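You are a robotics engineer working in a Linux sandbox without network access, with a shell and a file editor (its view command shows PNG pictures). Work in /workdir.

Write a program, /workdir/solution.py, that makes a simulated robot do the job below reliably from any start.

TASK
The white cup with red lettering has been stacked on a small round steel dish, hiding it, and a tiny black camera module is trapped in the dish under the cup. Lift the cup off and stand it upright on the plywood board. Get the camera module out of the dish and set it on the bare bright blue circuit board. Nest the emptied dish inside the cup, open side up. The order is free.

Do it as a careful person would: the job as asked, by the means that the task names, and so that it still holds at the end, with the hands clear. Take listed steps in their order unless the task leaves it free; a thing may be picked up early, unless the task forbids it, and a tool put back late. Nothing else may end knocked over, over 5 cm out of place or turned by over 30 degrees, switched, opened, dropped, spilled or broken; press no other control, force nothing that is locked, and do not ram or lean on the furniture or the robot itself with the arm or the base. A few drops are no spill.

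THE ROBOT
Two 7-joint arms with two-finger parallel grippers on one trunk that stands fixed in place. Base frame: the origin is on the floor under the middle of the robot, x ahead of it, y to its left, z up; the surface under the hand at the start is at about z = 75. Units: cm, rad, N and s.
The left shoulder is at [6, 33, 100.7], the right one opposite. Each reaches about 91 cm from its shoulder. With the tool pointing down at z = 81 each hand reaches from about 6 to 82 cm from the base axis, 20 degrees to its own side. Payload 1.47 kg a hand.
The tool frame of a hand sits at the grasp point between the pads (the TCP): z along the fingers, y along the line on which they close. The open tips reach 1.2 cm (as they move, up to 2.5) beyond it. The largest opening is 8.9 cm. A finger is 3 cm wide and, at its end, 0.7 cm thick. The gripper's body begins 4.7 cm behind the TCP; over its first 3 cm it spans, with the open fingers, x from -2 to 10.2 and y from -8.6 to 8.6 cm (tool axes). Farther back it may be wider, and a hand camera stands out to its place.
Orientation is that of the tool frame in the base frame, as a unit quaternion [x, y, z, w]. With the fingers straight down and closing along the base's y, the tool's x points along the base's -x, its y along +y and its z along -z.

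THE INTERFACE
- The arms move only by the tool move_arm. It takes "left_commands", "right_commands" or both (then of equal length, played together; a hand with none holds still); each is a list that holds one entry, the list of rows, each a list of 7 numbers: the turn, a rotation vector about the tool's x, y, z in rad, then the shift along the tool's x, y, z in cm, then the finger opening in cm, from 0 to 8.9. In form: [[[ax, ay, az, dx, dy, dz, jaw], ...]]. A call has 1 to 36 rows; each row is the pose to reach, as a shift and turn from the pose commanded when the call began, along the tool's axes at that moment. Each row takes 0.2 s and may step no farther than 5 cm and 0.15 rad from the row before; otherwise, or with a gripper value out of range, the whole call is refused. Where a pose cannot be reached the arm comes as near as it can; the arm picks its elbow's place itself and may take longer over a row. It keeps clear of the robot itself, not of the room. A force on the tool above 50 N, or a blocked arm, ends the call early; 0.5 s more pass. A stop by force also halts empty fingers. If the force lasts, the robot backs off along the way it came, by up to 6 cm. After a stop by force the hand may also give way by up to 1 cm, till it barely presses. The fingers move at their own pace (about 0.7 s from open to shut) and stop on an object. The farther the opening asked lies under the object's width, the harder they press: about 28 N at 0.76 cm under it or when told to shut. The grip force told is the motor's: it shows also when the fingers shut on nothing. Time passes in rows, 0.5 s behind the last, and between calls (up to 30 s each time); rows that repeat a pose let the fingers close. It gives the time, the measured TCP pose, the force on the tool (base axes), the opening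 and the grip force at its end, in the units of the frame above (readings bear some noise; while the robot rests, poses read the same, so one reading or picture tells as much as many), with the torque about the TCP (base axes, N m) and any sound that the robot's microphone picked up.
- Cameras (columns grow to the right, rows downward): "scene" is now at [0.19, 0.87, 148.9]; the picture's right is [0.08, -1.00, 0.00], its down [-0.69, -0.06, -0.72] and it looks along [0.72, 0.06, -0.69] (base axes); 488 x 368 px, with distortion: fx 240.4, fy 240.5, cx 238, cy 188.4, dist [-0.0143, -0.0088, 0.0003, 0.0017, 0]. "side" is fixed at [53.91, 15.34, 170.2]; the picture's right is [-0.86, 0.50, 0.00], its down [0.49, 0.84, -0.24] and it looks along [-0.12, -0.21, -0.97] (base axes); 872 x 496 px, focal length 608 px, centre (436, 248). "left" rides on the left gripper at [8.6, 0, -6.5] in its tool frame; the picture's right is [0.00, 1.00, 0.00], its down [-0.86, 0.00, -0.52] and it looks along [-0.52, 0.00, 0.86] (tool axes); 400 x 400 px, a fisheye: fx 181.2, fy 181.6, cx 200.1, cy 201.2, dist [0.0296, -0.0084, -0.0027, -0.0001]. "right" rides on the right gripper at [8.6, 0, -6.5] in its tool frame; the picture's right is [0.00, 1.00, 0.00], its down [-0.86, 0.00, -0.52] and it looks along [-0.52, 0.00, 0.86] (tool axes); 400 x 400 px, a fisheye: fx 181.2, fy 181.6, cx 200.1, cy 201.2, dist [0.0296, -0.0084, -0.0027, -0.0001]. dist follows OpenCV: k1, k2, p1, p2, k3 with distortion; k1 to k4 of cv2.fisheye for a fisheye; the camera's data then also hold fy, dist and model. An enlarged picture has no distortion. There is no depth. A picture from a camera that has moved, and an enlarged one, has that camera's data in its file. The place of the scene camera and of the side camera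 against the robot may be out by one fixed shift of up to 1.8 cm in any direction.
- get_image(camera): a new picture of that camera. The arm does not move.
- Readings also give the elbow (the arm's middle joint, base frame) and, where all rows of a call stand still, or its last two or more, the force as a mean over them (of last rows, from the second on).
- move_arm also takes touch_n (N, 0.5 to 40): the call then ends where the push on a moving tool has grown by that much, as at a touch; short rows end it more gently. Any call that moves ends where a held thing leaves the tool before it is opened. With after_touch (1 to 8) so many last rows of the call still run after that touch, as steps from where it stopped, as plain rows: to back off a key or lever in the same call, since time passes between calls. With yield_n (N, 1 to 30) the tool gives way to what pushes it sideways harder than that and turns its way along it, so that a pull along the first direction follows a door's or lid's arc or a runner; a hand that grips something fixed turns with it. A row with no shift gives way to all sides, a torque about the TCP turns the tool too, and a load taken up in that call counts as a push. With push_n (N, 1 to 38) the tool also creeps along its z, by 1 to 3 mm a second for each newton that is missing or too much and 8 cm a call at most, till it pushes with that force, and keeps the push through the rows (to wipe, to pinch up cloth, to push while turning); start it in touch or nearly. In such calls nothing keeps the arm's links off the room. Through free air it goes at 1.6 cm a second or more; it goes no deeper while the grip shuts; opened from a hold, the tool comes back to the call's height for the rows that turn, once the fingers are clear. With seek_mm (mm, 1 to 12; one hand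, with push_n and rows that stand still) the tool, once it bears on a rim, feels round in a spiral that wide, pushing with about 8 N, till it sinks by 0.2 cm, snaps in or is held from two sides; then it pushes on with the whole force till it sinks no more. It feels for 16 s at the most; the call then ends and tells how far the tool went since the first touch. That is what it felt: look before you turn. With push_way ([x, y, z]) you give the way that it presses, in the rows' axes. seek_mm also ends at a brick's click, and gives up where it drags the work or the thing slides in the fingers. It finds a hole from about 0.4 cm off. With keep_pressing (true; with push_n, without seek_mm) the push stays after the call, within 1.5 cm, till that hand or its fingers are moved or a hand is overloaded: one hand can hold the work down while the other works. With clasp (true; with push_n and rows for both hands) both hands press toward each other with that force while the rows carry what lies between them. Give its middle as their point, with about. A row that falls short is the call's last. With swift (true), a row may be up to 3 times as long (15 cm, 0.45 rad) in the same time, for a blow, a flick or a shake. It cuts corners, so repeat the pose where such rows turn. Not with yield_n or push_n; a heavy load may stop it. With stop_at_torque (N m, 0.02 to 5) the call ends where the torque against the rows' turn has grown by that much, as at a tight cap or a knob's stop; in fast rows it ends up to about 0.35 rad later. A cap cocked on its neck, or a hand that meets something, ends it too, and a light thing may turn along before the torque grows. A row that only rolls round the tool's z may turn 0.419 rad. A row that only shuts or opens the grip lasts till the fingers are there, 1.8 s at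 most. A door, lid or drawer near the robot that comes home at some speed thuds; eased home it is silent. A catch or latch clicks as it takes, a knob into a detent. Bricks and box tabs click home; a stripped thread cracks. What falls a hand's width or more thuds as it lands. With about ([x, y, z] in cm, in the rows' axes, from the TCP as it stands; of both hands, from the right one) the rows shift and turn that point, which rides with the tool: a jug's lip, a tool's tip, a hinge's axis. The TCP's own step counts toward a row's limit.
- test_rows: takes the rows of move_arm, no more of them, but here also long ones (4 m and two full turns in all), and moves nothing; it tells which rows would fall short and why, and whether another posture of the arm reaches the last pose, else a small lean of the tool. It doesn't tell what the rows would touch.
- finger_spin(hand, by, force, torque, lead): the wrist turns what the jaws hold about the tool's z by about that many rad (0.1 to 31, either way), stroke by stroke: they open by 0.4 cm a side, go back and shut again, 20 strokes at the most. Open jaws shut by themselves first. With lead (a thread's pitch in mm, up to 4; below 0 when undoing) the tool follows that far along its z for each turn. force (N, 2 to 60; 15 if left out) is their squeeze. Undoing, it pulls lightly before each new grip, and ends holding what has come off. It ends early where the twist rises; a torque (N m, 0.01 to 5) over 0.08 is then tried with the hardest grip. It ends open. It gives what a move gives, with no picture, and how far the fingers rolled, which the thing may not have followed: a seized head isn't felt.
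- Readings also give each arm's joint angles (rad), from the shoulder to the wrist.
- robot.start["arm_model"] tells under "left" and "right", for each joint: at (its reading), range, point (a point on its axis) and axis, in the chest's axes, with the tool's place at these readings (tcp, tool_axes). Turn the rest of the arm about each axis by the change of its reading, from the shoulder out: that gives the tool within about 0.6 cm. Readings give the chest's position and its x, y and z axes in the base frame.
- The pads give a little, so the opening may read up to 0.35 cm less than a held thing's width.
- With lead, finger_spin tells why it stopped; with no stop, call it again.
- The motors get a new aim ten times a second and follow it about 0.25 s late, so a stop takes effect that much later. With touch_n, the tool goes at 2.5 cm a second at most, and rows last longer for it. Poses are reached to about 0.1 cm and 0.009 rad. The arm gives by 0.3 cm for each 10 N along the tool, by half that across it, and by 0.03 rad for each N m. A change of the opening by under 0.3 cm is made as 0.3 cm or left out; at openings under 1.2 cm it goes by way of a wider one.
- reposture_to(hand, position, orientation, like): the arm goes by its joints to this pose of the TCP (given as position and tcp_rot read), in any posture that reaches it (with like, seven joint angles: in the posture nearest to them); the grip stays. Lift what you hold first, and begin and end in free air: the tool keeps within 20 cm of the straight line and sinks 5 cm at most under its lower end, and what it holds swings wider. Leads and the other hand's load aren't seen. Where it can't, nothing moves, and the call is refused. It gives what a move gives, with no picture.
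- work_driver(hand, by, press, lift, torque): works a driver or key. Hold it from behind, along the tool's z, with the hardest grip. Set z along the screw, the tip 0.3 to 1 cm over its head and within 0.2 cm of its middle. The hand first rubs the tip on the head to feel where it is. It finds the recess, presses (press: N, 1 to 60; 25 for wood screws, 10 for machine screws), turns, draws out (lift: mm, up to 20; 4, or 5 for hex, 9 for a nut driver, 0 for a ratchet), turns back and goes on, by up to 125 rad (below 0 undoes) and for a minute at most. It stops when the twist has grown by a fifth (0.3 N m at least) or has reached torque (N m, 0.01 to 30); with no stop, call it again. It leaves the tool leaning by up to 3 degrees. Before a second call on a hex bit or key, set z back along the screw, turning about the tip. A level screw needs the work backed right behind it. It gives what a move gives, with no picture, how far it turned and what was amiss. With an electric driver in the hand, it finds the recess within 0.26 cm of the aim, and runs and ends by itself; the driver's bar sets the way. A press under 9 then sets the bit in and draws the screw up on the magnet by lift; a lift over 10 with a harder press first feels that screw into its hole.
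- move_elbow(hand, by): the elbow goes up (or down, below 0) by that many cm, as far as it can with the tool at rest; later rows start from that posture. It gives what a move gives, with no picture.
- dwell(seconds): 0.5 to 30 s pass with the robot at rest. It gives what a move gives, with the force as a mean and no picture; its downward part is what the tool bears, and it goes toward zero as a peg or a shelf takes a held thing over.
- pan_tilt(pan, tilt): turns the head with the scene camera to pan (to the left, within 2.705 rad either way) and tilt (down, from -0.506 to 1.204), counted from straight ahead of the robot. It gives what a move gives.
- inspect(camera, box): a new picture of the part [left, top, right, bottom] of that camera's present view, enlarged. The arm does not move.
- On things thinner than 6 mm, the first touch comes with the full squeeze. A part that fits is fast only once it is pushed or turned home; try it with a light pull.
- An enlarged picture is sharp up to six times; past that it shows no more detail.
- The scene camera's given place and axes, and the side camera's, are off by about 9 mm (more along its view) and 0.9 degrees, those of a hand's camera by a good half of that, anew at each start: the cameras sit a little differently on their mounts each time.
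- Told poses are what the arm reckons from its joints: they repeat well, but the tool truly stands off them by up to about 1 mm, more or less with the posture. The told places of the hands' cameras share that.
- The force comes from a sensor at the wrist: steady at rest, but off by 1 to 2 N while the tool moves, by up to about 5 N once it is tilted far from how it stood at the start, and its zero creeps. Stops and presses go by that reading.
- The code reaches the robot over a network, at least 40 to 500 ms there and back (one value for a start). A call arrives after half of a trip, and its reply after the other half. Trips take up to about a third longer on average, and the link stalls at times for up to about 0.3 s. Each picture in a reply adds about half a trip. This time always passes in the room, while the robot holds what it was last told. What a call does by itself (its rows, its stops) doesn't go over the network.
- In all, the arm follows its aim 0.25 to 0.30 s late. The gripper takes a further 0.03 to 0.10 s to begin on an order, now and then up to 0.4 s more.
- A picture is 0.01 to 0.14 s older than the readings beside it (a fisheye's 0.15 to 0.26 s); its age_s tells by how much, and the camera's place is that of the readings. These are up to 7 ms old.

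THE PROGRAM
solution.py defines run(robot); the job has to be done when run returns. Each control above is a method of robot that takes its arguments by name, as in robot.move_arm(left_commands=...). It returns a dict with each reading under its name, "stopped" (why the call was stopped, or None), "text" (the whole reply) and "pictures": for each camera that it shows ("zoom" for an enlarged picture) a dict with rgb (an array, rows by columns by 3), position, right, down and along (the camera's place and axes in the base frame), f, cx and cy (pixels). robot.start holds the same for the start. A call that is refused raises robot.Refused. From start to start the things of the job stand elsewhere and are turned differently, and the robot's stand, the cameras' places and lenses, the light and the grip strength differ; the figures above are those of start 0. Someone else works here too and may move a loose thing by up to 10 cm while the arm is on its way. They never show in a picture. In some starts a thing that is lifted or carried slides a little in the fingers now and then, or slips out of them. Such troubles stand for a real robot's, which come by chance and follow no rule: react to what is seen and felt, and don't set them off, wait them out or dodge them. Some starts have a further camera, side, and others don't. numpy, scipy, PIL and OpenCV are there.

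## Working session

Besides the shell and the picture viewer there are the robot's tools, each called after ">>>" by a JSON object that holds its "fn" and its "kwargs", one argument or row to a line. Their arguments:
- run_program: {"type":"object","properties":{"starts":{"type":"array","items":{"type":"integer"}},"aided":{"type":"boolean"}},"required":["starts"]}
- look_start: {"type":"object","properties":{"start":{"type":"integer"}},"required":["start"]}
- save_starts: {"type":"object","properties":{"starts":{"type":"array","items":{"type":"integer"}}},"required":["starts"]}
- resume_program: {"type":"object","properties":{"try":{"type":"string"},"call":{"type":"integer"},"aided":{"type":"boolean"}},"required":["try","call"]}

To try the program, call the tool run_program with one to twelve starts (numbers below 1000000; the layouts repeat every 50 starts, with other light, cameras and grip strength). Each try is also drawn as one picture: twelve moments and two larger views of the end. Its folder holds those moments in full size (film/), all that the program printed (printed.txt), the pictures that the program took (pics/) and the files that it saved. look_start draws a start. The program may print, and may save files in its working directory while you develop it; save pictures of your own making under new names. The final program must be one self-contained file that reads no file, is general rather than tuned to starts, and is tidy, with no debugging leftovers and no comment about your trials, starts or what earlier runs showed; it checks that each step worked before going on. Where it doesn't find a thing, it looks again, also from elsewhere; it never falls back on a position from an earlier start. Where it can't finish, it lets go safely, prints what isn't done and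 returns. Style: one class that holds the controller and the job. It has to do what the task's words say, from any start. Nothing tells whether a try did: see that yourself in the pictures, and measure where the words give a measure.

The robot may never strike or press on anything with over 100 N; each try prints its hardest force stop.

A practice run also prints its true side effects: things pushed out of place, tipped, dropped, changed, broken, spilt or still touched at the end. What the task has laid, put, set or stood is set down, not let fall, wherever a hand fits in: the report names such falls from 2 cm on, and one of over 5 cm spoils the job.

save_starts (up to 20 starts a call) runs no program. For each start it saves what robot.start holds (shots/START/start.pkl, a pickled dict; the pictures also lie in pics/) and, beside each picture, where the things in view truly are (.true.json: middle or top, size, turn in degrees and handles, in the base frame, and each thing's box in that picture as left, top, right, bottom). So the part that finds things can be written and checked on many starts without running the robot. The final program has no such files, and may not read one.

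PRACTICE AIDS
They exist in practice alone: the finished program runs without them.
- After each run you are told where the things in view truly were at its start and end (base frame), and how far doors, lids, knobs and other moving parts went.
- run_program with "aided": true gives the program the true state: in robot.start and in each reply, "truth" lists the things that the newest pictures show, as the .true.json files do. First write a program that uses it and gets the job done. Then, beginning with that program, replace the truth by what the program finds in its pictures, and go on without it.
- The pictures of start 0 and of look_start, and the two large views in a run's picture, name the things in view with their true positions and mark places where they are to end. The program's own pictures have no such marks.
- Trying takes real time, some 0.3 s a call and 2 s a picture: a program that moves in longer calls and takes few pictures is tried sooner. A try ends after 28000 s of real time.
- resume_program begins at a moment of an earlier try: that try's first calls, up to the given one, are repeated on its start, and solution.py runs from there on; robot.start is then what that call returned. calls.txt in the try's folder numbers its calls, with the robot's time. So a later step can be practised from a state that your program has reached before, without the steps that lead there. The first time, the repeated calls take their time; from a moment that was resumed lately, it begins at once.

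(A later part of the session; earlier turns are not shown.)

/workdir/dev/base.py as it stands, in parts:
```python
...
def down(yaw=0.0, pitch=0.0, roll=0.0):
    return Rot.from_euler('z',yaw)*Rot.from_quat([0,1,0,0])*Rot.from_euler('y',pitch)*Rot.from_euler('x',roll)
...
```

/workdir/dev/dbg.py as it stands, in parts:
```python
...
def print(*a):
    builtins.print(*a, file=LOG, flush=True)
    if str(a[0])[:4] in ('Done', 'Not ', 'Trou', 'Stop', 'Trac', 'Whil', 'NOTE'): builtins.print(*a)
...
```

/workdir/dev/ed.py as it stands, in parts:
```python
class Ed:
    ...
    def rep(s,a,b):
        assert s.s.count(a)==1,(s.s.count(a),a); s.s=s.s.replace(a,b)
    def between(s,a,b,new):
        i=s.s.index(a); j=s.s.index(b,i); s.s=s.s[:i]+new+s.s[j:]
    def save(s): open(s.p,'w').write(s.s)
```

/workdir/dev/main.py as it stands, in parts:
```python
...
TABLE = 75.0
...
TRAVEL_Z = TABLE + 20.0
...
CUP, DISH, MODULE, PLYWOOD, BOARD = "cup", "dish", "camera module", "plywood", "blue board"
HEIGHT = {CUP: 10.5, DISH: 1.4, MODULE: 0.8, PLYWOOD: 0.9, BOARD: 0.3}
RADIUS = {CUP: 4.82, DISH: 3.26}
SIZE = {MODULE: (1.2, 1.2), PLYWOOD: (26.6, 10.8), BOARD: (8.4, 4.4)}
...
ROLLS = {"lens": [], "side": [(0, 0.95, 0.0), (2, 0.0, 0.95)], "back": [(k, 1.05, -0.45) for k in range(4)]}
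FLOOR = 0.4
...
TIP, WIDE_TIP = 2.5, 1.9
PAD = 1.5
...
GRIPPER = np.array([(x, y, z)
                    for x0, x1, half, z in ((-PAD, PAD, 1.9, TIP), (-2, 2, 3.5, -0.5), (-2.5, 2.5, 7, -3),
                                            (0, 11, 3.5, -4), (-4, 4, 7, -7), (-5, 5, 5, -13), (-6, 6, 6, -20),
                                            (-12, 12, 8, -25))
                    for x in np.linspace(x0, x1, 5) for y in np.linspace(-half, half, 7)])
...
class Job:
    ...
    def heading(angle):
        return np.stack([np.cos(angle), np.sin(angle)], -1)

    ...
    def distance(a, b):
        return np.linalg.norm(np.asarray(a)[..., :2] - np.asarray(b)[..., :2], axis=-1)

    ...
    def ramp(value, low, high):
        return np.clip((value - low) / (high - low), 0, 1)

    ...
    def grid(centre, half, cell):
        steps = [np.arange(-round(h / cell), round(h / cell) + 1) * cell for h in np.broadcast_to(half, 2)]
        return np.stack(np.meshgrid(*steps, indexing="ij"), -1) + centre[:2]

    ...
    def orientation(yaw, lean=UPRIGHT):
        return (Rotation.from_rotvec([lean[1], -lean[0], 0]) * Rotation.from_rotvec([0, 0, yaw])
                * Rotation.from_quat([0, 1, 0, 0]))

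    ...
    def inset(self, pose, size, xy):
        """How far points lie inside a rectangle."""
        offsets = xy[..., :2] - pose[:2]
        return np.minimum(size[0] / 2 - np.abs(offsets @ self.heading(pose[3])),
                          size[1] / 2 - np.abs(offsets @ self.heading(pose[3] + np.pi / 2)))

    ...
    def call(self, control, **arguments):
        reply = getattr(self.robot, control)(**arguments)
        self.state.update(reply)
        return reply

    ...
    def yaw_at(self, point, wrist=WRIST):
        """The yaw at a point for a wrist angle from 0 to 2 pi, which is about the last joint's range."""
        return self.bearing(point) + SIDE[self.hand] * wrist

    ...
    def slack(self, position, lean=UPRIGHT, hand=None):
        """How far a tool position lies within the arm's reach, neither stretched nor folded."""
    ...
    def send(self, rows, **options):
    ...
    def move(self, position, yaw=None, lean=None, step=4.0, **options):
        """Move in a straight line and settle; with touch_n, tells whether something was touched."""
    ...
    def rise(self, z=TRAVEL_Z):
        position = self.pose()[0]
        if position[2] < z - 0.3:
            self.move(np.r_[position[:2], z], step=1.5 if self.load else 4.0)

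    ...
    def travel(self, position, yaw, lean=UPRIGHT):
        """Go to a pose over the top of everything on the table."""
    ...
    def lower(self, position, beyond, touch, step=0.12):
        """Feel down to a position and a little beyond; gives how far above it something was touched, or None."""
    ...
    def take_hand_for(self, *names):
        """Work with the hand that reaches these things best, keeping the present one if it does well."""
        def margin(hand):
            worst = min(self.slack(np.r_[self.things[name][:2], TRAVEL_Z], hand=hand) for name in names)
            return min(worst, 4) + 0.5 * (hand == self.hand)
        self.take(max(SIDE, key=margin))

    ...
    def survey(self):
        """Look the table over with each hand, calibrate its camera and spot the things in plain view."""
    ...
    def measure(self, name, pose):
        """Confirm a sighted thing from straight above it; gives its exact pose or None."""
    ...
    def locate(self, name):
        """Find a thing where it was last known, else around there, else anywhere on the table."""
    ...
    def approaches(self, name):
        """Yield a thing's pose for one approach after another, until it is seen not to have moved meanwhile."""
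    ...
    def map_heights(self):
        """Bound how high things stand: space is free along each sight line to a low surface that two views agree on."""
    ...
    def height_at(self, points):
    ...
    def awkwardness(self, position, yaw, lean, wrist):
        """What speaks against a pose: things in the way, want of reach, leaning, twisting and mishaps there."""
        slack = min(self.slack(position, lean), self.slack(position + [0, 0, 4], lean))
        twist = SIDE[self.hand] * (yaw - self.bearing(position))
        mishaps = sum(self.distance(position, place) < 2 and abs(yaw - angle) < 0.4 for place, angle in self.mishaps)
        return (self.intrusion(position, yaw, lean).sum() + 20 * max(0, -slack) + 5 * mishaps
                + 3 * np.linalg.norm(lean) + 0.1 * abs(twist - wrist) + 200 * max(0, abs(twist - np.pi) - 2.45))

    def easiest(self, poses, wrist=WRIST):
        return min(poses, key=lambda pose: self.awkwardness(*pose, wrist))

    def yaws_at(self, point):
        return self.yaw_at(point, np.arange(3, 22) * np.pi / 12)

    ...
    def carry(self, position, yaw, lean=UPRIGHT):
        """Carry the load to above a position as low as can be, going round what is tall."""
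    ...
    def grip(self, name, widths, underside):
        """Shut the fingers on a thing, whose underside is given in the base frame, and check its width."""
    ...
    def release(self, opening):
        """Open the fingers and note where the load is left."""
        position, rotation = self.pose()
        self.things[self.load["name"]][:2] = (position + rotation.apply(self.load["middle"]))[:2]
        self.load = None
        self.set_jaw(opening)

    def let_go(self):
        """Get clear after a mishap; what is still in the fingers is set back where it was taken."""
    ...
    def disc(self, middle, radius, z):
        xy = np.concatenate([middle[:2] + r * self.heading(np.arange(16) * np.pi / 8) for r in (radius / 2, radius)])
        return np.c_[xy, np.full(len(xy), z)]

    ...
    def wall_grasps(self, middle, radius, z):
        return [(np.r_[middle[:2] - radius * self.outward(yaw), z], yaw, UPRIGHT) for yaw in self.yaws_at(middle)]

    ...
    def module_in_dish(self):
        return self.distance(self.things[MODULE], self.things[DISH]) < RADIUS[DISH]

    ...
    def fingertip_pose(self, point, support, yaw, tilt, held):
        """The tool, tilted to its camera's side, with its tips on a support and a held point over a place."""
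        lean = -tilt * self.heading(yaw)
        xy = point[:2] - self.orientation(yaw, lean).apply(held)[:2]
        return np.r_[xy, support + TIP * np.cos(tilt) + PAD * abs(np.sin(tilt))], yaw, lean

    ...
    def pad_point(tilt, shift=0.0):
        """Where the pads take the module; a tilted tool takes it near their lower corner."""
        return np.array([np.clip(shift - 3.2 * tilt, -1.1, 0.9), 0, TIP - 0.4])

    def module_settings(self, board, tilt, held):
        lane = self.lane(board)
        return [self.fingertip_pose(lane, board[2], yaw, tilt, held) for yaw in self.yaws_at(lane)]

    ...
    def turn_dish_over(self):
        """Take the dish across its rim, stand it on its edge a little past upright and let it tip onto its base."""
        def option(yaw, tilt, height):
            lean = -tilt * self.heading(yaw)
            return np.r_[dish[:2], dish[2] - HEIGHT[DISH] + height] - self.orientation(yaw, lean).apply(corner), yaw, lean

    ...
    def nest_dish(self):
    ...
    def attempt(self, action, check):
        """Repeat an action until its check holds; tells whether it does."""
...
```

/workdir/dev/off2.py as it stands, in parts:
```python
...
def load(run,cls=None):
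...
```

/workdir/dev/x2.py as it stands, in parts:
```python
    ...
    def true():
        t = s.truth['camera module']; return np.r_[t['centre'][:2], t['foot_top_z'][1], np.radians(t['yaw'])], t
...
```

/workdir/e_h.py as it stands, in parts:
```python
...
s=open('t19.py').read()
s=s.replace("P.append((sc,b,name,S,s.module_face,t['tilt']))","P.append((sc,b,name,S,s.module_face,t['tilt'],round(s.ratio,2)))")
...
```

View /workdir/runs/023_start826/film.png

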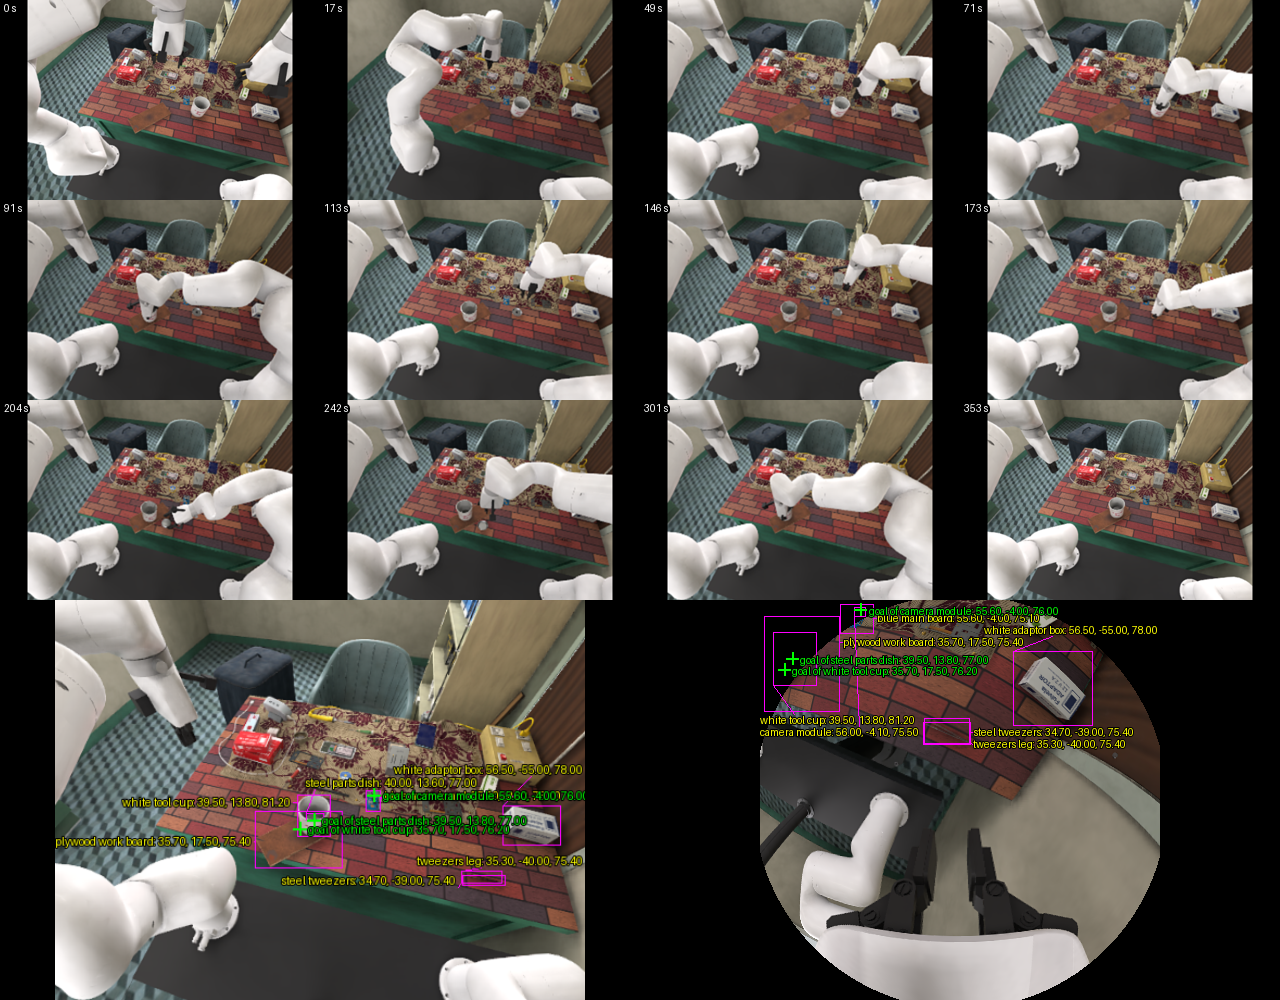

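```bash
cd /workdir; cat runs/023_start720/printed.txt | tail -20; grep -n "set_module\|check_module\|Trouble" runs/023_start720/log.txt | cut -c1-190 | head -130
```

```text
Trouble: the camera module is not in the fingers.
Trouble: the camera module is not in the fingers.
Not done: the camera module on the blue board.
45:47 t=93.2 job/set_module/take_hand_for/take/park/travel r [33.84, -41.95, 112.02] q=-0.1,-0.2,-0.7 e=-33 F=[0.3, 0.0, -0.1] op=2.48 
46:48 t=94.5 job/set_module/take_hand_for/take/park/travel/settle r [34.04, -41.96, 112.0] q=-0.1,-0.2,-0.7 e=-33 F=[-0.1, 0.0, 0.1] op=2.48 
47:49 t=98.7 job/set_module/locate/sight/hover/travel l [76.98, 4.89, 94.94] q=0.6,-0.4,-0.2 e=20 F=[-0.2, 0.5, -0.6] op=2.2 
48:   SPOT job/set_module/locate/sight blue board 0.57 [81.25  3.35 75.3   6.23] #17
49:   SPOT job/set_module/locate/measure blue board 0.64 [81.2   3.24 75.3   6.23] #18
50:52 t=103.9 job/set_module/locate/locate/sight/hover/travel l [51.98, -3.56, 94.99] q=0.8,-0.2,-0.9 e=21 F=[-0.3, 0.4, -0.4] op=2.2 
51:   SPOT job/set_module/locate/locate/sight dish 0.99 [ 51.88 -11.88  76.4    0.  ] #19
52:   CIRCLE job/set_module/locate/locate/measure 0.86 [ 51.78 -11.85  76.62   0.  ] #20
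53:   SPOT job/set_module/locate/sight camera module 1.33 [ 51.78 -11.9   75.9    0.05] #21
54:   SPOT job/set_module/locate/measure camera module 1.41 [ 51.78 -11.88  75.9    0.  ] #22
56:57 t=113.0 job/set_module/poise/travel l [51.6, -11.86, 95.04] q=1.4,-0.6,1.1 e=18 F=[-0.4, 0.9, -0.7] op=2.2 
57:58 t=114.4 job/set_module/poise/travel/raise_elbow l [51.63, -11.9, 95.02] q=1.2,-0.3,1.2 e=19 F=[-0.3, 0.5, -0.2] op=2.2 
58:59 t=116.4 job/set_module/poise/travel/settle l [51.57, -11.85, 80.51] q=1.2,-0.4,1.4 e=14 F=[-0.3, 0.5, -0.6] op=2.2 
59:   SPOT job/set_module/approaches/still_there/still_there dish 0.40 [ 51.87 -12.1   76.4    0.  ] #23
60:61 t=118.6 job/set_module/lower l [51.66, -11.89, 79.12] q=1.2,-0.4,1.4 e=14 F=[-0.1, 0.5, -0.7] op=2.2 
61:62 t=121.3 job/set_module/lower l [51.67, -11.88, 78.33] q=1.2,-0.4,1.4 e=13 F=[-0.4, 0.7, -0.4] op=2.2 TOUCH
62:63 t=122.7 job/set_module l [51.66, -11.86, 78.44] q=1.2,-0.4,1.4 e=13 F=[-0.2, 0.7, -0.7] op=2.2 
63:64 t=124.3 job/set_module/grip/set_jaw l [51.66, -11.86, 78.44] q=1.2,-0.4,1.4 e=13 F=[-0.6, 0.5, -0.5] op=1.2 
64:65 t=125.9 job/set_module/rise l [51.68, -11.87, 80.23] q=1.2,-0.4,1.4 e=14 F=[-0.7, 0.6, -0.6] op=1.2 
65:66 t=127.3 job/set_module/carry l [51.64, -11.88, 80.76] q=1.2,-0.4,1.4 e=14 F=[0.0, 0.5, -0.8] op=1.2 
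66:67 t=130.7 job/set_module/carry l [69.05, -2.91, 80.77] q=0.6,-0.1,0.7 e=20 F=[-0.6, 0.8, -0.8] op=0.0 stopped in row 13 (left hand): the held thing left the tool; the commanded pose is n
67:Trouble: the camera module is not in the fingers.
70:70 t=135.7 job/set_module/locate/sight/hover/travel l [77.23, 4.87, 95.0] q=0.2,0.2,0.1 e=26 F=[-0.2, 0.6, -1.0] op=2.2 
71:   SPOT job/set_module/locate/sight blue board 0.57 [81.35  3.24 75.3   6.23] #24
72:   SPOT job/set_module/locate/measure blue board 0.63 [81.29  3.18 75.3   6.23] #25
73:73 t=140.3 job/set_module/locate/sight/hover/travel l [66.88, 5.27, 95.01] q=0.2,0.4,-0.8 e=25 F=[-0.3, 0.3, 0.0] op=2.2 
74:   SPOT job/set_module/locate/sight camera module 0.79 [65.89 -5.2  75.9   1.88] #26
75:75 t=142.5 job/set_module/locate/measure/hover/travel l [64.15, 3.07, 94.94] q=0.3,0.4,-0.8 e=25 F=[-0.5, 0.0, -0.5] op=2.2 
76:   SPOT job/set_module/locate/measure camera module 0.81 [65.84 -5.2  75.9   1.88] #27
78:77 t=150.2 job/set_module/poise/travel l [63.91, -2.18, 94.98] q=0.6,-0.1,1.9 e=19 F=[-0.3, 0.7, -0.7] op=2.2 
79:78 t=152.1 job/set_module/poise/travel l [63.81, -3.08, 95.0] q=0.6,-0.2,2.4 e=18 F=[-0.2, 0.0, 0.1] op=2.2 
80:79 t=154.1 job/set_module/poise/travel/settle l [65.52, -4.2, 79.69] q=0.6,-0.1,2.4 e=17 F=[-0.4, 0.4, -0.4] op=2.2 
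81:80 t=155.9 job/set_module/lower l [65.54, -4.13, 78.31] q=0.6,-0.1,2.4 e=17 F=[-0.2, 0.1, -0.2] op=2.2 
82:81 t=158.6 job/set_module/lower l [65.5, -4.12, 77.53] q=0.6,-0.1,2.4 e=17 F=[-0.1, 0.0, -0.3] op=2.2 TOUCH
83:82 t=160.0 job/set_module l [65.53, -4.12, 77.65] q=0.6,-0.1,2.4 e=17 F=[-0.2, 0.1, -0.1] op=2.2 
84:83 t=161.6 job/set_module/grip/set_jaw l [65.52, -4.12, 77.65] q=0.6,-0.1,2.4 e=17 F=[-0.1, 0.2, -0.2] op=1.2 
85:84 t=163.1 job/set_module/rise l [65.5, -4.12, 79.43] q=0.6,-0.2,2.4 e=17 F=[-0.3, 0.3, 0.0] op=1.2 
86:85 t=164.6 job/set_module/carry l [65.49, -4.14, 80.73] q=0.6,-0.2,2.4 e=17 F=[-0.2, 0.6, -0.9] op=0.0 stopped in row 5 (left hand): the held thing left the tool; the commanded pose is no
87:Trouble: the camera module is not in the fingers.
90:88 t=169.4 job/set_module/locate/sight/hover/travel/rise l [65.18, -3.88, 94.95] q=0.6,-0.0,2.4 e=18 F=[-0.3, 0.7, -0.6] op=2.2 
91:89 t=170.4 job/set_module/locate/sight/hover/travel l [65.18, -3.88, 94.94] q=0.6,-0.0,2.4 e=18 F=[-0.3, 0.6, -0.6] op=2.2 
92:90 t=176.3 job/set_module/locate/sight/hover/travel/settle l [77.26, 4.8, 94.92] q=0.1,0.4,0.2 e=28 F=[-0.6, 0.5, -0.6] op=2.2 
93:   SPOT job/set_module/locate/sight blue board 0.57 [81.44  3.34 75.3   6.23] #28
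94:   SPOT job/set_module/locate/measure blue board 0.62 [81.28  3.22 75.3   6.23] #29
95:93 t=181.2 job/set_module/locate/sight/hover/travel l [64.05, 3.13, 94.96] q=0.1,0.6,-0.7 e=27 F=[-0.7, -0.1, 0.0] op=2.2 
96:94 t=182.9 job/set_module/locate/sight/hover/travel/raise_elbow l [64.03, 3.09, 94.99] q=0.5,0.0,-0.9 e=23 F=[-0.3, 0.2, -0.6] op=2.2 
97:   SPOT job/set_module/locate/sight camera module 0.70 [65.98 -5.21 75.9   1.88] #30
98:   SPOT job/set_module/locate/measure camera module 0.80 [65.98 -5.21 75.9   1.88] #31
100:97 t=188.4 job/set_module/poise/travel l [65.98, -5.0, 95.0] q=0.3,0.2,-1.0 e=26 F=[-0.7, -0.2, -0.5] op=2.2 
101:98 t=190.4 job/set_module/poise/travel/settle l [65.93, -5.14, 80.06] q=0.3,0.3,-1.2 e=25 F=[-0.9, -0.2, -0.3] op=2.2 
102:99 t=192.2 job/set_module/lower l [65.96, -5.03, 78.74] q=0.3,0.3,-1.2 e=25 F=[-0.9, -0.3, -0.8] op=2.2 
103:100 t=194.9 job/set_module/lower l [65.96, -5.04, 77.92] q=0.3,0.3,-1.2 e=25 F=[-1.0, 0.3, 0.1] op=2.2 TOUCH
104:101 t=196.3 job/set_module l [65.93, -5.04, 78.04] q=0.3,0.3,-1.2 e=25 F=[-0.8, -0.3, -0.2] op=2.2 
105:102 t=197.6 job/set_module/grip/set_jaw l [65.93, -5.04, 78.04] q=0.3,0.3,-1.2 e=25 F=[-0.9, -0.5, -0.2] op=1.2 
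106:103 t=199.2 job/set_module/rise l [66.0, -5.06, 79.87] q=0.3,0.3,-1.2 e=25 F=[-0.9, 0.1, -0.7] op=1.2 
107:104 t=200.7 job/set_module/carry l [65.94, -5.06, 80.35] q=0.3,0.3,-1.2 e=25 F=[-1.4, -0.6, 0.2] op=1.2 
108:105 t=204.2 job/set_module/carry l [81.52, 3.2, 80.46] q=0.5,-0.2,-0.2 e=20 F=[-0.6, -0.1, -0.6] op=1.2 
109:   SPOT job/set_module/approaches/still_there blue board 0.13 [81.28  3.22 75.3   6.23] #32
110:107 t=207.9 job/set_module/approaches/locate/sight/hover/travel/rise l [81.57, 3.18, 94.95] q=0.5,-0.3,-0.1 e=21 F=[-0.3, 0.4, -0.6] op=1.2 
111:108 t=209.7 job/set_module/approaches/locate/sight/hover/travel l [77.27, 4.87, 94.97] q=0.6,-0.3,-0.2 e=21 F=[-0.7, -0.4, -0.6] op=1.2 
112:   SPOT job/set_module/approaches/locate/sight blue board 0.56 [81.43  3.22 75.3   6.23] #33
113:   SPOT job/set_module/approaches/locate/measure blue board 0.62 [81.26  3.22 75.3   6.23] #34
114:111 t=214.0 job/set_module/carry l [77.31, 4.91, 80.4] q=0.5,-0.2,-0.2 e=20 F=[-0.4, 0.6, -0.3] op=1.2 
115:112 t=215.8 job/set_module/carry l [81.53, 3.24, 80.44] q=0.5,-0.2,-0.2 e=20 F=[-0.7, 0.4, -0.2] op=1.2 
116:113 t=217.6 job/set_module/lower l [81.63, 3.21, 78.99] q=0.5,-0.2,-0.2 e=20 F=[-0.5, 0.9, -0.8] op=1.2 
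117:114 t=219.9 job/set_module/lower l [81.58, 3.28, 78.32] q=0.5,-0.2,-0.2 e=20 F=[-0.8, 0.4, -0.2] op=1.2 TOUCH
118:115 t=221.3 job/set_module/release/set_jaw l [81.59, 3.29, 78.32] q=0.5,-0.2,-0.2 e=20 F=[-0.7, 0.5, -0.9] op=2.2 
119:116 t=223.3 job/set_module l [81.58, 3.27, 80.8] q=0.5,-0.2,-0.2 e=20 F=[-0.7, 0.5, -0.5] op=2.2 
120:117 t=225.3 job/set_module/rise l [81.6, 3.35, 95.03] q=0.5,-0.3,-0.1 e=21 F=[-0.6, 0.2, -0.3] op=2.2 
121:118 t=226.9 job/check_module/locate/sight/hover/travel l [77.22, 4.9, 94.98] q=0.6,-0.3,-0.1 e=22 F=[-0.5, 0.5, -0.5] op=2.2 
122:   SPOT job/check_module/locate/sight blue board 0.54 [81.41  3.38 75.3   6.23] #35
123:   SPOT job/check_module/locate/measure blue board 0.61 [81.3   3.21 75.3   6.23] #36
124:   SPOT job/check_module/measure camera module 0.75 [81.8   3.18 75.9   2.67] #38
125:   SPOT job/set_module/locate/sight blue board 0.54 [81.45  3.36 75.3   6.23] #39
126:   SPOT job/set_module/locate/measure blue board 0.61 [81.28  3.25 75.3   6.23] #40
127:   SPOT job/set_module/locate/sight camera module 0.74 [81.91  3.18 75.9   2.57] #41
128:   SPOT job/set_module/locate/measure camera module 0.75 [81.79  3.16 75.9   2.67] #42
130:127 t=234.3 job/set_module/poise/travel l [81.65, 3.25, 94.97] q=0.5,-0.2,-0.2 e=22 F=[-0.4, 0.5, 0.0] op=2.2 
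131:128 t=236.5 job/set_module/poise/travel/settle l [81.71, 3.21, 80.38] q=0.4,-0.1,-0.3 e=21 F=[-0.8, 0.8, -0.2] op=2.2 
132:129 t=238.2 job/set_module/lower l [81.62, 3.18, 79.04] q=0.4,-0.1,-0.3 e=21 F=[-0.5, 0.2, -0.6] op=2.2 
133:130 t=241.1 job/set_module/lower l [81.66, 3.2, 78.21] q=0.4,-0.1,-0.3 e=21 F=[-0.3, 0.1, 0.5] op=2.2 TOUCH
134:131 t=242.4 job/set_module l [81.63, 3.19, 78.33] q=0.4,-0.1,-0.3 e=21 F=[-0.2, -0.1, -0.3] op=2.2 
135:132 t=244.2 job/set_module/grip/set_jaw l [81.64, 3.19, 78.36] q=0.4,-0.1,-0.3 e=21 F=[-0.3, 0.1, 0.0] op=1.24 
136:133 t=245.8 job/set_module/rise l [81.66, 3.28, 80.1] q=0.4,-0.1,-0.3 e=21 F=[-1.1, 0.5, -0.4] op=1.24 
137:134 t=247.3 job/set_module/carry l [81.66, 3.26, 80.62] q=0.4,-0.1,-0.3 e=21 F=[-1.0, 0.5, -0.1] op=1.24 
138:135 t=248.9 job/set_module/carry l [81.57, 3.31, 80.67] q=0.5,-0.2,-0.2 e=20 F=[-0.3, 0.8, -0.8] op=1.24 
139:   SPOT job/set_module/approaches/still_there blue board 0.13 [81.28  3.25 75.3   6.23] #43
140:137 t=252.6 job/set_module/approaches/locate/sight/hover/travel/rise l [81.6, 3.33, 94.99] q=0.5,-0.2,-0.1 e=22 F=[-0.5, 0.3, -0.1] op=1.24 
141:138 t=254.4 job/set_module/approaches/locate/sight/hover/travel l [77.26, 4.95, 94.98] q=0.5,-0.2,-0.1 e=22 F=[-0.1, 0.6, -0.2] op=1.24 
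142:   SPOT job/set_module/approaches/locate/sight blue board 0.56 [81.44  3.25 75.3   6.23] #44
143:   SPOT job/set_module/approaches/locate/measure blue board 0.62 [81.27  3.25 75.3   6.23] #45
144:141 t=258.7 job/set_module/carry l [77.26, 4.9, 80.66] q=0.5,-0.2,-0.2 e=21 F=[-0.6, 0.1, 0.0] op=1.2 
145:142 t=260.5 job/set_module/carry l [81.54, 3.34, 80.64] q=0.5,-0.2,-0.1 e=20 F=[-0.7, 0.5, -0.5] op=1.2 
146:143 t=262.5 job/set_module/lower l [81.59, 3.24, 79.06] q=0.5,-0.2,-0.1 e=20 F=[-0.6, 0.6, -0.7] op=1.2 
147:144 t=265.1 job/set_module/lower l [81.6, 3.22, 78.36] q=0.5,-0.2,-0.1 e=20 F=[-0.8, 0.9, -0.1] op=1.2 TOUCH
148:145 t=266.7 job/set_module/release/set_jaw l [81.59, 3.22, 78.35] q=0.5,-0.2,-0.1 e=20 F=[-0.9, 0.5, -0.8] op=2.2 
149:146 t=268.7 job/set_module l [81.55, 3.26, 80.83] q=0.5,-0.2,-0.1 e=20 F=[-0.3, 0.3, -0.4] op=2.2 
150:147 t=270.7 job/set_module/rise l [81.56, 3.26, 95.01] q=0.5,-0.2,-0.1 e=22 F=[-0.5, 0.7, -0.5] op=2.2 
151:148 t=272.2 job/check_module/locate/sight/hover/travel l [77.25, 5.0, 94.97] q=0.5,-0.2,-0.1 e=22 F=[-0.4, 0.5, -0.5] op=2.2 
152:   SPOT job/check_module/locate/sight blue board 0.55 [81.42  3.25 75.3   6.23] #46
153:   SPOT job/check_module/locate/measure blue board 0.61 [81.31  3.25 75.3   6.23] #47
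154:   SPOT job/check_module/measure camera module 0.77 [81.45  3.28 75.9   2.78] #49
155:   SPOT job/set_module/locate/sight blue board 0.55 [81.46  3.4  75.3   6.23] #50
156:   SPOT job/set_module/locate/measure blue board 0.62 [81.29  3.23 75.3   6.23] #51
157:   SPOT job/set_module/locate/sight camera module 0.68 [81.48  3.28 75.9   2.72] #52
158:   SPOT job/set_module/locate/measure camera module 0.75 [81.43  3.25 75.9   2.78] #53
160:157 t=279.7 job/set_module/poise/travel l [81.34, 3.22, 95.04] q=0.5,-0.2,-0.1 e=21 F=[-0.5, 0.0, 0.0] op=2.2 
161:158 t=281.7 job/set_module/poise/travel/settle l [81.27, 3.35, 80.37] q=0.5,-0.2,-0.1 e=21 F=[-0.6, 0.1, -0.5] op=2.2 
162:159 t=283.5 job/set_module/lower l [81.29, 3.33, 79.07] q=0.5,-0.2,-0.1 e=21 F=[-0.6, 0.3, -0.6] op=2.2 
163:160 t=286.3 job/set_module/lower l [81.31, 3.29, 78.22] q=0.5,-0.2,-0.1 e=21 F=[-0.5, 0.3, 0.1] op=2.2 TOUCH
164:161 t=287.7 job/set_module l [81.33, 3.29, 78.32] q=0.5,-0.2,-0.1 e=21 F=[-0.5, 0.5, -0.6] op=2.2 
165:162 t=289.1 job/set_module/grip/set_jaw l [81.34, 3.29, 78.33] q=0.5,-0.2,-0.1 e=21 F=[-0.5, 0.3, -0.4] op=1.2 
166:163 t=290.7 job/set_module/rise l [81.24, 3.28, 80.13] q=0.5,-0.2,-0.1 e=21 F=[0.1, 0.6, -0.9] op=1.2 
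167:164 t=292.1 job/set_module/carry l [81.25, 3.28, 80.6] q=0.5,-0.2,-0.1 e=21 F=[-0.4, 0.0, -0.3] op=1.2 
168:165 t=293.5 job/set_module/carry l [81.64, 3.27, 80.68] q=0.5,-0.2,-0.1 e=21 F=[-0.4, 0.0, -0.6] op=1.2 
169:   SPOT job/set_module/approaches/still_there blue board 0.13 [81.29  3.23 75.3   6.23] #54
170:167 t=297.2 job/set_module/approaches/locate/sight/hover/travel/rise l [81.62, 3.25, 95.0] q=0.5,-0.2,-0.1 e=22 F=[-0.9, 0.6, -0.5] op=1.2 
171:168 t=299.0 job/set_module/approaches/locate/sight/hover/travel l [77.24, 4.9, 94.9] q=0.5,-0.2,-0.1 e=22 F=[-0.6, 0.1, -0.9] op=1.2 
172:   SPOT job/set_module/approaches/locate/sight blue board 0.56 [81.44  3.23 75.3   6.23] #55
173:   SPOT job/set_module/approaches/locate/measure blue board 0.62 [81.33  3.23 75.3   6.23] #56
174:171 t=303.3 job/set_module/carry l [77.24, 4.89, 80.71] q=0.5,-0.1,-0.1 e=21 F=[-0.5, -0.1, -0.6] op=1.2 
175:172 t=305.1 job/set_module/carry l [81.58, 3.29, 80.67] q=0.5,-0.1,-0.1 e=21 F=[-0.5, 0.0, -0.7] op=1.2 
176:173 t=307.1 job/set_module/lower l [81.65, 3.26, 78.99] q=0.5,-0.1,-0.1 e=21 F=[-0.3, 0.7, -0.4] op=1.2 
177:174 t=309.6 job/set_module/lower l [81.66, 3.25, 78.31] q=0.5,-0.1,-0.1 e=21 F=[-0.5, 0.0, 0.5] op=1.2 TOUCH
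178:175 t=311.0 job/set_module/release/set_jaw l [81.66, 3.25, 78.3] q=0.5,-0.1,-0.1 e=21 F=[-0.5, 0.1, -0.4] op=2.2 
179:176 t=313.0 job/set_module l [81.71, 3.23, 80.86] q=0.5,-0.1,-0.1 e=21 F=[-0.5, 0.7, -0.6] op=2.2 
180:177 t=315.0 job/set_module/rise l [81.6, 3.33, 94.95] q=0.5,-0.2,-0.1 e=22 F=[-0.1, 0.4, -0.5] op=2.2 
181:178 t=316.6 job/check_module/locate/sight/hover/travel l [77.3, 4.93, 94.91] q=0.5,-0.2,-0.1 e=23 F=[-0.5, 0.4, -0.8] op=2.2 
182:   SPOT job/check_module/locate/sight blue board 0.54 [81.48  3.38 75.3   6.23] #57
183:   SPOT job/check_module/locate/measure blue board 0.61 [81.32  3.27 75.3   6.23] #58
```

```bash
cd /workdir; cat dev/ed.py; cat dev/x3.py; cat dev/res.py; cat dev/x1.py; ls dev
```

```text
class Ed:
    def __init__(s,p='/workdir/dev/main.py'): s.p=p; s.s=open(p).read()
    def rep(s,a,b):
        assert s.s.count(a)==1,(s.s.count(a),a); s.s=s.s.replace(a,b)
    def between(s,a,b,new):
        i=s.s.index(a); j=s.s.index(b,i); s.s=s.s[:i]+new+s.s[j:]
    def save(s): open(s.p,'w').write(s.s)
class Thrower(Dev):
    throw = False
    def carry(s, *a):
        if s.throw and s.load['name'] == MODULE:
            s.throw = False; rng = s.rng; D = s.things[DISH]
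            while True:
                p = (D[:2] + s.things[BOARD][:2]) / 2 + rng.uniform(-12, 12, 2)
                if s.distance(p, D) > 6 and p[0] > 34 and s.slack(np.r_[p, 90]) > 6 and s.distance(p, s.things[CUP]) > 14 and s.height_at(s.grid(p, 8, 1).reshape(-1, 2)).max() < 80: break
            yaw = s.yaw_at(p, rng.uniform(2, 4))
            s.travel(np.r_[p, 77.5 + rng.choice([2, 3, 4])], yaw, 0.8 * s.heading(s.bearing(p) + rng.uniform(-1, 1)))
            s.call('move_arm', **{s.hand + '_commands': [[[0, 0, 0, 0, 0, 0, 2.5]] * 3]})
            s.send([np.zeros(6)] * 2)
        return super().carry(*a)
    def module_grasp(s, m):
        r = super().module_grasp(m); t = s.truth['camera module']
        print('NOTE grasp', s.module_face, 'true', t['tilt'], t['centre'], 'd=%.2f' % s.distance(m, t['centre']), 'tilts %.2f %.2f' % (np.linalg.norm(r[0][2]), r[2])); return r
def make(robot): return Thrower(robot)
def job(s):
    s.rng = np.random.default_rng(int(abs(s.state['right_position'][0]) * 1000))
    s.survey(); s.attempt(s.stand_cup, s.check_cup)
    for k in range(3):
        s.throw = True
        try: s.set_module()
        except (RuntimeError, LookupError) as e: print('Trouble', e); s.let_go()
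        ok = s.attempt(s.set_module, s.check_module); t = s.truth['camera module']
        print('NOTE result', ok, t['tilt'], t['centre'], s.state['time_s'])
        if not ok: break

class Proxy:
    def __init__(s, robot, start): s._r = robot; s.start = start
    def __getattr__(s, k): return getattr(s._r, k)
def resumed(robot, run, index, hand):
    d = pickle.load(open(f'/workdir/runs/{run}/log.pkl', 'rb')); start = pickle.load(open('/workdir/shots/0/start.pkl', 'rb'))
    for h in SIDE: start['pictures'][h] = [e for e in d['log'] if e['hand'] == h][0]['pic']
    s = Dev(Proxy(robot, start)); s.nominal, s.mount, s.white = d['nominal'], d['mount'], d['white']
    for e in d['log'][:8]:
        s.hand = h = e['hand']; s.state = {h + '_position': e['pose'][0], h + '_tcp_rot': e['pose'][1], h + '_opening': e['opening']}
        s.surveyed.append(Job.view(s, e['pic']))
    s.state = dict(robot.start); s.hand = hand; s.things = {k: x.copy() for k, x in d['log'][index]['things'].items()}
    s.jaw = {h: float(max(0, round(s.state[h + '_opening'], 1))) for h in SIDE}
    return s
def make(robot): return resumed(robot, '016_start708', 18, 'left')
def job(s):
    s.drops = [(MODULE, 2)] * 5
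    print(s.attempt(s.set_module, s.check_module))
    print('NOTE', s.truth['camera module'])
base.py
core.py
dbg.py
e1.py
e2.py
e3.py
e4.py
e5.py
ed.py
main.py
main_v1.py
main_v2.py
off.py
off2.py
res.py
sol_e5.py
vis.py
x1.py
x2.py
x3.py
```

```bash
cd /workdir; cat > /tmp/e.py <<'EOF'
import sys; sys.path.insert(0,'/workdir/dev')
from ed import Ed
e=Ed()
e.rep('''        self.dish_upturned, self.module_face = False, "lens"
''','''        self.dish_upturned, self.dish_nested = False, False
        self.module_face, self.rolls_left = "lens", 6
''')
e.rep('''        points = position + self.orientation(yaw, lean).apply(GRIPPER)
        return np.maximum''','''        spread = np.sign(GRIPPER[:, 1]) * max(0, self.jaw[self.hand] / 2 - 1.1) * self.ramp(GRIPPER[:, 2], -8, TIP)
        points = position + self.orientation(yaw, lean).apply(GRIPPER + np.outer(spread, [0, 1, 0]))
        return np.maximum''')
e.rep('''    def poise(self, position, yaw, lean):''','''    def spare_place(self, near):
        """A bare spot of the table near a point, where the hand has the room and the reach to tilt."""
        def drawback(xy):
            under, around = (self.height_at(self.grid(xy, half, half / 6)) - TABLE for half in (5, 15))
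            return (30 * np.mean(under > 0) + 3 * around.mean() + max(0, 8 - self.slack(np.r_[xy, TABLE + 3]))
                    + 0.1 * self.distance(xy, near))
        return np.r_[min(self.grid(near, 24, 3).reshape(-1, 2), key=drawback), TABLE]

    def poise(self, position, yaw, lean):''')
e.rep('''            return self.measure(MODULE, lane) is None or self.module_face == "lens"
        return self.inset(board, SIZE[BOARD], self.locate(MODULE)) > 0.7 and self.module_face == "lens"
''','''            return self.measure(MODULE, lane) is None or not self.rolls()
        return self.inset(board, SIZE[BOARD], self.locate(MODULE)) > 0.7 and not self.rolls()
''')
e.rep('''    def lane(self, board):''','''    def rolls(self):
        """The ways in which the module is still to be rolled onto its base."""
        return ROLLS[self.module_face] if self.rolls_left and not self.module_in_dish() else []

    def lane(self, board):''')
e.between('''    def module_settings(self, board, tilt, held):''','''    # The dish
''','''    def module_settings(self, place, tilt, held):
        return [self.fingertip_pose(place, place[2], yaw, tilt, held) for yaw in self.yaws_at(place)]

    def module_grasp(self, module, place, rolls):
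        """A grasp square to the module's sides: its pose, the point held and the tilt at which to set it down.

        A module that has tumbled is rolled a quarter turn by taking it at one tilt and setting it down at another.
        """
        def setting(tilt):
            poses = self.module_settings(place, tilt, self.pad_point(tilt))
            return min(self.awkwardness(*pose, np.pi) for pose in poses)

        in_dish = self.module_in_dish()
        inward = in_dish * (self.things[DISH][:2] - module[:2])
        support = TABLE + FLOOR if in_dish else min(self.height_at(module[None])[0], TABLE + 1)
        ways = [(quarters, tilt, tilt) for quarters in range(4) for tilt in np.arange(0, 0.66, 0.05)] + rolls
        settings = {last: setting(last) for last in {way[2] for way in ways}}
        options = []
        for quarters, first, last in ways:
            middle = self.yaw_at(module, np.pi)
            yaw = middle + (module[3] + quarters * np.pi / 2 - middle + np.pi) % (2 * np.pi) - np.pi
            held = self.pad_point(max(first, last), inward @ self.heading(yaw))
            pose = self.fingertip_pose(module, support, yaw, first, held)
            options.append((self.awkwardness(*pose, np.pi) + settings[last] - 15 * (last != first), pose, held, last))
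        return min(options, key=lambda option: option[0])[1:]

    def set_module(self):
        """Set the module on the board or, if it has tumbled, roll it over at a spare place first."""
        if MODULE not in self.things or self.distance(self.things[CUP], self.things[MODULE]) < RADIUS[CUP]:
            raise LookupError("the cup still covers the camera module")
        self.take_hand_for(MODULE, BOARD)
        self.jaw[self.hand] = 2.2
        self.locate(BOARD)
        self.locate(MODULE)
        self.map_heights()
        rolls = self.rolls()
        self.rolls_left -= bool(rolls)
        goal = self.spare_place(self.things[MODULE]) if rolls else self.lane(self.things[BOARD])
        for module in self.approaches(MODULE):
            (grasp, yaw, lean), held, tilt = self.module_grasp(module, goal, rolls)
            self.poise(grasp, yaw, lean)
        if (self.lower(grasp, 0.6, 2) or 0) > (0.55 if self.module_in_dish() else 1.1):
            raise RuntimeError("the fingers did not get down beside the camera module")
        self.move(self.pose()[0] + [0, 0, 0.1])
        self.grip(MODULE, (0.55, 1.8), self.disc(module, 0.9, module[2] - 0.9))
        self.rise(self.pose()[0][2] + 1.8)
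        for place in [goal] if rolls else map(self.lane, self.approaches(BOARD)):
            position, yaw, lean = self.easiest(self.module_settings(place, tilt, held), np.pi)
            self.carry(position + [0, 0, 2], yaw, lean)
        if self.lower(position, 0.7, 2) is None:
            raise RuntimeError("the camera module met no support")
        self.release(2.2)
        self.move(self.pose()[0] + [0, 0, 2.5], step=0.8)
        self.rise()

''')
e.rep('''        if DISH not in self.things or self.distance(self.things[DISH], self.things[CUP]) > RADIUS[CUP] + 2:
            return False
''','''        near = DISH in self.things and self.distance(self.things[DISH], self.things[CUP]) < RADIUS[CUP] + 2
        if not near and not self.dish_nested:
            return False
''')
e.rep('''        return score > 0.5 and share > 0.7 and abs(pose[2] - z) < 1
''','''        self.dish_nested = score > 0.5 and share > 0.7 and abs(pose[2] - z) < 1
        return self.dish_nested
''')
e.between('''    def turn_dish_over(self):''','''    def nest_dish(self):''','''    def turn_dish_over(self):
        """Take the dish across its rim, stand it on its edge a little past upright and let it tip onto its base."""
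        def pose_at(place, yaw, tilt, height):
            lean = -tilt * self.heading(yaw)
            return place + [0, 0, height] - self.orientation(yaw, lean).apply([0.2 - PAD, 0, WIDE_TIP]), yaw, lean

        def turning(yaw):
            return [pose_at(spare, yaw, tilt, height) for tilt, height in ((1.05, 2.5), (0.5, 4), (0, 4.5), (-0.55, 4.5))]

        dish = self.things[DISH]
        base, spare = dish[:3] - [0, 0, HEIGHT[DISH]], self.spare_place(dish)
        self.jaw[self.hand] = 7.6
        grasp, first, lean = self.easiest([pose_at(base, yaw, 1.05, 0.2) for yaw in self.yaws_at(dish)], np.pi)
        yaw = min(self.yaws_at(spare),
                  key=lambda yaw: sum(self.awkwardness(*pose, np.pi) for pose in turning(yaw)) + abs(yaw - first))
        self.poise(grasp, first, lean)
        self.lower(grasp, 0.8, 2)
        self.grip(DISH, (5.4, 7), self.disc(dish, RADIUS[DISH], base[2]))
        self.carry(*turning(yaw)[0])
        for pose in turning(yaw)[1:]:
            self.move(*pose, step=0.8)
        self.lower(pose_at(spare, yaw, -0.55, RADIUS[DISH])[0], 1, 2)
        self.release(8)
        self.move(self.pose()[0] + [0, 0, 6], step=1)
        self.travel(np.r_[spare[:2], TRAVEL_Z], yaw)

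''')
e.save()
EOF
python3 /tmp/e.py; cat dev/x2.py
```

```text
def job(s):
    rng = np.random.default_rng(int(abs(s.state['right_position'][0]) * 1000))
    s.survey(); s.attempt(s.stand_cup, s.check_cup)
    s.take('right'); s.jaw['right'] = 2.2; s.locate(DISH); s.map_heights(); D = s.things[DISH].copy()
    def true():
        t = s.truth['camera module']; return np.r_[t['centre'][:2], t['foot_top_z'][1], np.radians(t['yaw'])], t
    for k in range(9):
        try:
            m, t = true(); s.things[MODULE] = m
            for off in (rng.uniform(-5, 5, 2), rng.uniform(-5, 5, 2), np.zeros(2)):
                place = m + np.r_[off, 0, 0]; s.hover(place)
                s.zoom(place, 8); s.log[-1].update(tag='S', place=place)
            m, t = true(); s.things[MODULE] = m
            s.zoom(m, 2.6); s.log[-1].update(tag='M', place=m)
            print('NOTE', t['centre'], t['tilt']) if t['tilt'] > 5 else None
            grasp, yaw, lean = s.module_grasp(m, t['foot_top_z'][0], 0)
            s.travel(grasp + [0, 0, 2.2], yaw, lean); s.lower(grasp, 0.6, 2); s.move(s.pose()[0] + [0, 0, 0.1])
            s.grip(MODULE, (0.55, 1.8), s.disc(m, 0.9, 75))
            while True:
                p = D[:2] + rng.uniform([-12, -14], [22, 22])
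                if s.distance(p, D) > 6 and s.distance(p, s.things[CUP]) > 16 and s.height_at(s.grid(p, 6, 1).reshape(-1, 2)).max() < 80: break
            s.travel(np.r_[p, 77.5 + rng.choice([1.5, 2.5, 4, 7])], s.yaw_at(p, rng.uniform(2, 4)), rng.uniform(-0.3, 0.3, 2))
            s.release(2.2); s.rise(); s.look()
        except RuntimeError as e:
            print('Trouble', e); s.let_go(); s.look()
```

```bash
cd /workdir; cat > /tmp/e.py <<'EOF'
import sys; sys.path.insert(0,'/workdir/dev')
from ed import Ed
e=Ed()
e.rep('''        ways = [(quarters, tilt, tilt) for quarters in range(4) for tilt in np.arange(0, 0.66, 0.05)] + rolls
        settings = {last: setting(last) for last in {way[2] for way in ways}}
        options = []
        for quarters, first, last in ways:
''','''        tilts = np.arange(0, 0.66, 0.05)
        settings = {tilt: setting(tilt) for tilt in (*tilts, *(roll[2] for roll in rolls))}
        if in_dish:
            tilts = [min(tilts, key=settings.get)]
        options = []
        for quarters, first, last in [(k, tilt, tilt) for k in range(4) for tilt in tilts] + rolls:
''')
e.save()
EOF
python3 /tmp/e.py
cat > dev/x4.py <<'EOF'
def job(s):
    rng = np.random.default_rng(int(abs(s.state['right_position'][0]) * 1000))
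    s.survey(); s.attempt(s.stand_cup, s.check_cup); s.attempt(s.set_module, s.check_module)
    s.take_hand_for(DISH, CUP); turned = 0
    for k in range(9):
        try:
            s.jaw[s.hand] = 2.2; s.locate(CUP); dish = s.locate(DISH); s.map_heights(); t = s.truth['steel parts dish']
            print('NOTE dish', s.dish_upturned, t['tilt'], t['centre'], 'd=%.2f' % s.distance(dish, t['centre']), 'to cup %.1f' % s.distance(dish, s.things[CUP]), 'cup', s.truth['white tool cup']['centre'])
            if s.dish_upturned: turned += 1; s.turn_dish_over(); continue
            if turned >= 3: break
            grasp, yaw, lean = s.easiest(s.wall_grasps(dish, 2.7, dish[2] - HEIGHT[DISH] + FLOOR + TIP))
            s.poise(grasp, yaw, lean); s.lower(grasp, 0.8, 2); s.move(s.pose()[0] + [0, 0, 0.05])
            s.grip(DISH, (0.4, 1.4), s.disc(dish, RADIUS[DISH], dish[2] - 3.4))
            cup = s.things[CUP]; way = s.things[BOARD][:2] * 0.3 + np.array([48, -5]) * 0.7 - cup[:2]
            p = cup[:2] + rng.uniform(9, 15) * s.heading(np.arctan2(way[1], way[0]) + rng.uniform(-0.6, 0.6))
            s.travel(np.r_[p, 91], s.yaw_at(p))
            s.call('move_arm', **{s.hand + '_commands': [[[0, 0, 0, 0, 0, 0, 2.5]] * 3]})
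            s.send([np.zeros(6)] * 2)
        except (RuntimeError, LookupError) as e:
            if 'fingers' not in str(e) or 'missed' in str(e): print('Trouble', e)
            s.let_go()
    print('NOTE end', s.attempt(s.nest_dish, s.check_dish))
EOF
cat dev/main.py dev/dbg.py dev/x4.py > solution.py; python3 -c "import ast;ast.parse(open('solution.py').read())"; python3 -c "
import json;print([x['name'] for x in json.load(open('shots/0/pics/000_scene.true.json'))])" 2>&1 | tail -1; ls shots/0 shots/0/pics
```

```text
TypeError: string indices must be integers, not 'str'
shots/0:
pics
start.pkl

shots/0/pics:
000_left.json
000_left.png
000_left.true.json
000_right.json
000_right.png
000_right.true.json
000_scene.json
000_scene.png
000_scene.true.json
000_side.json
000_side.png
000_side.true.json
```

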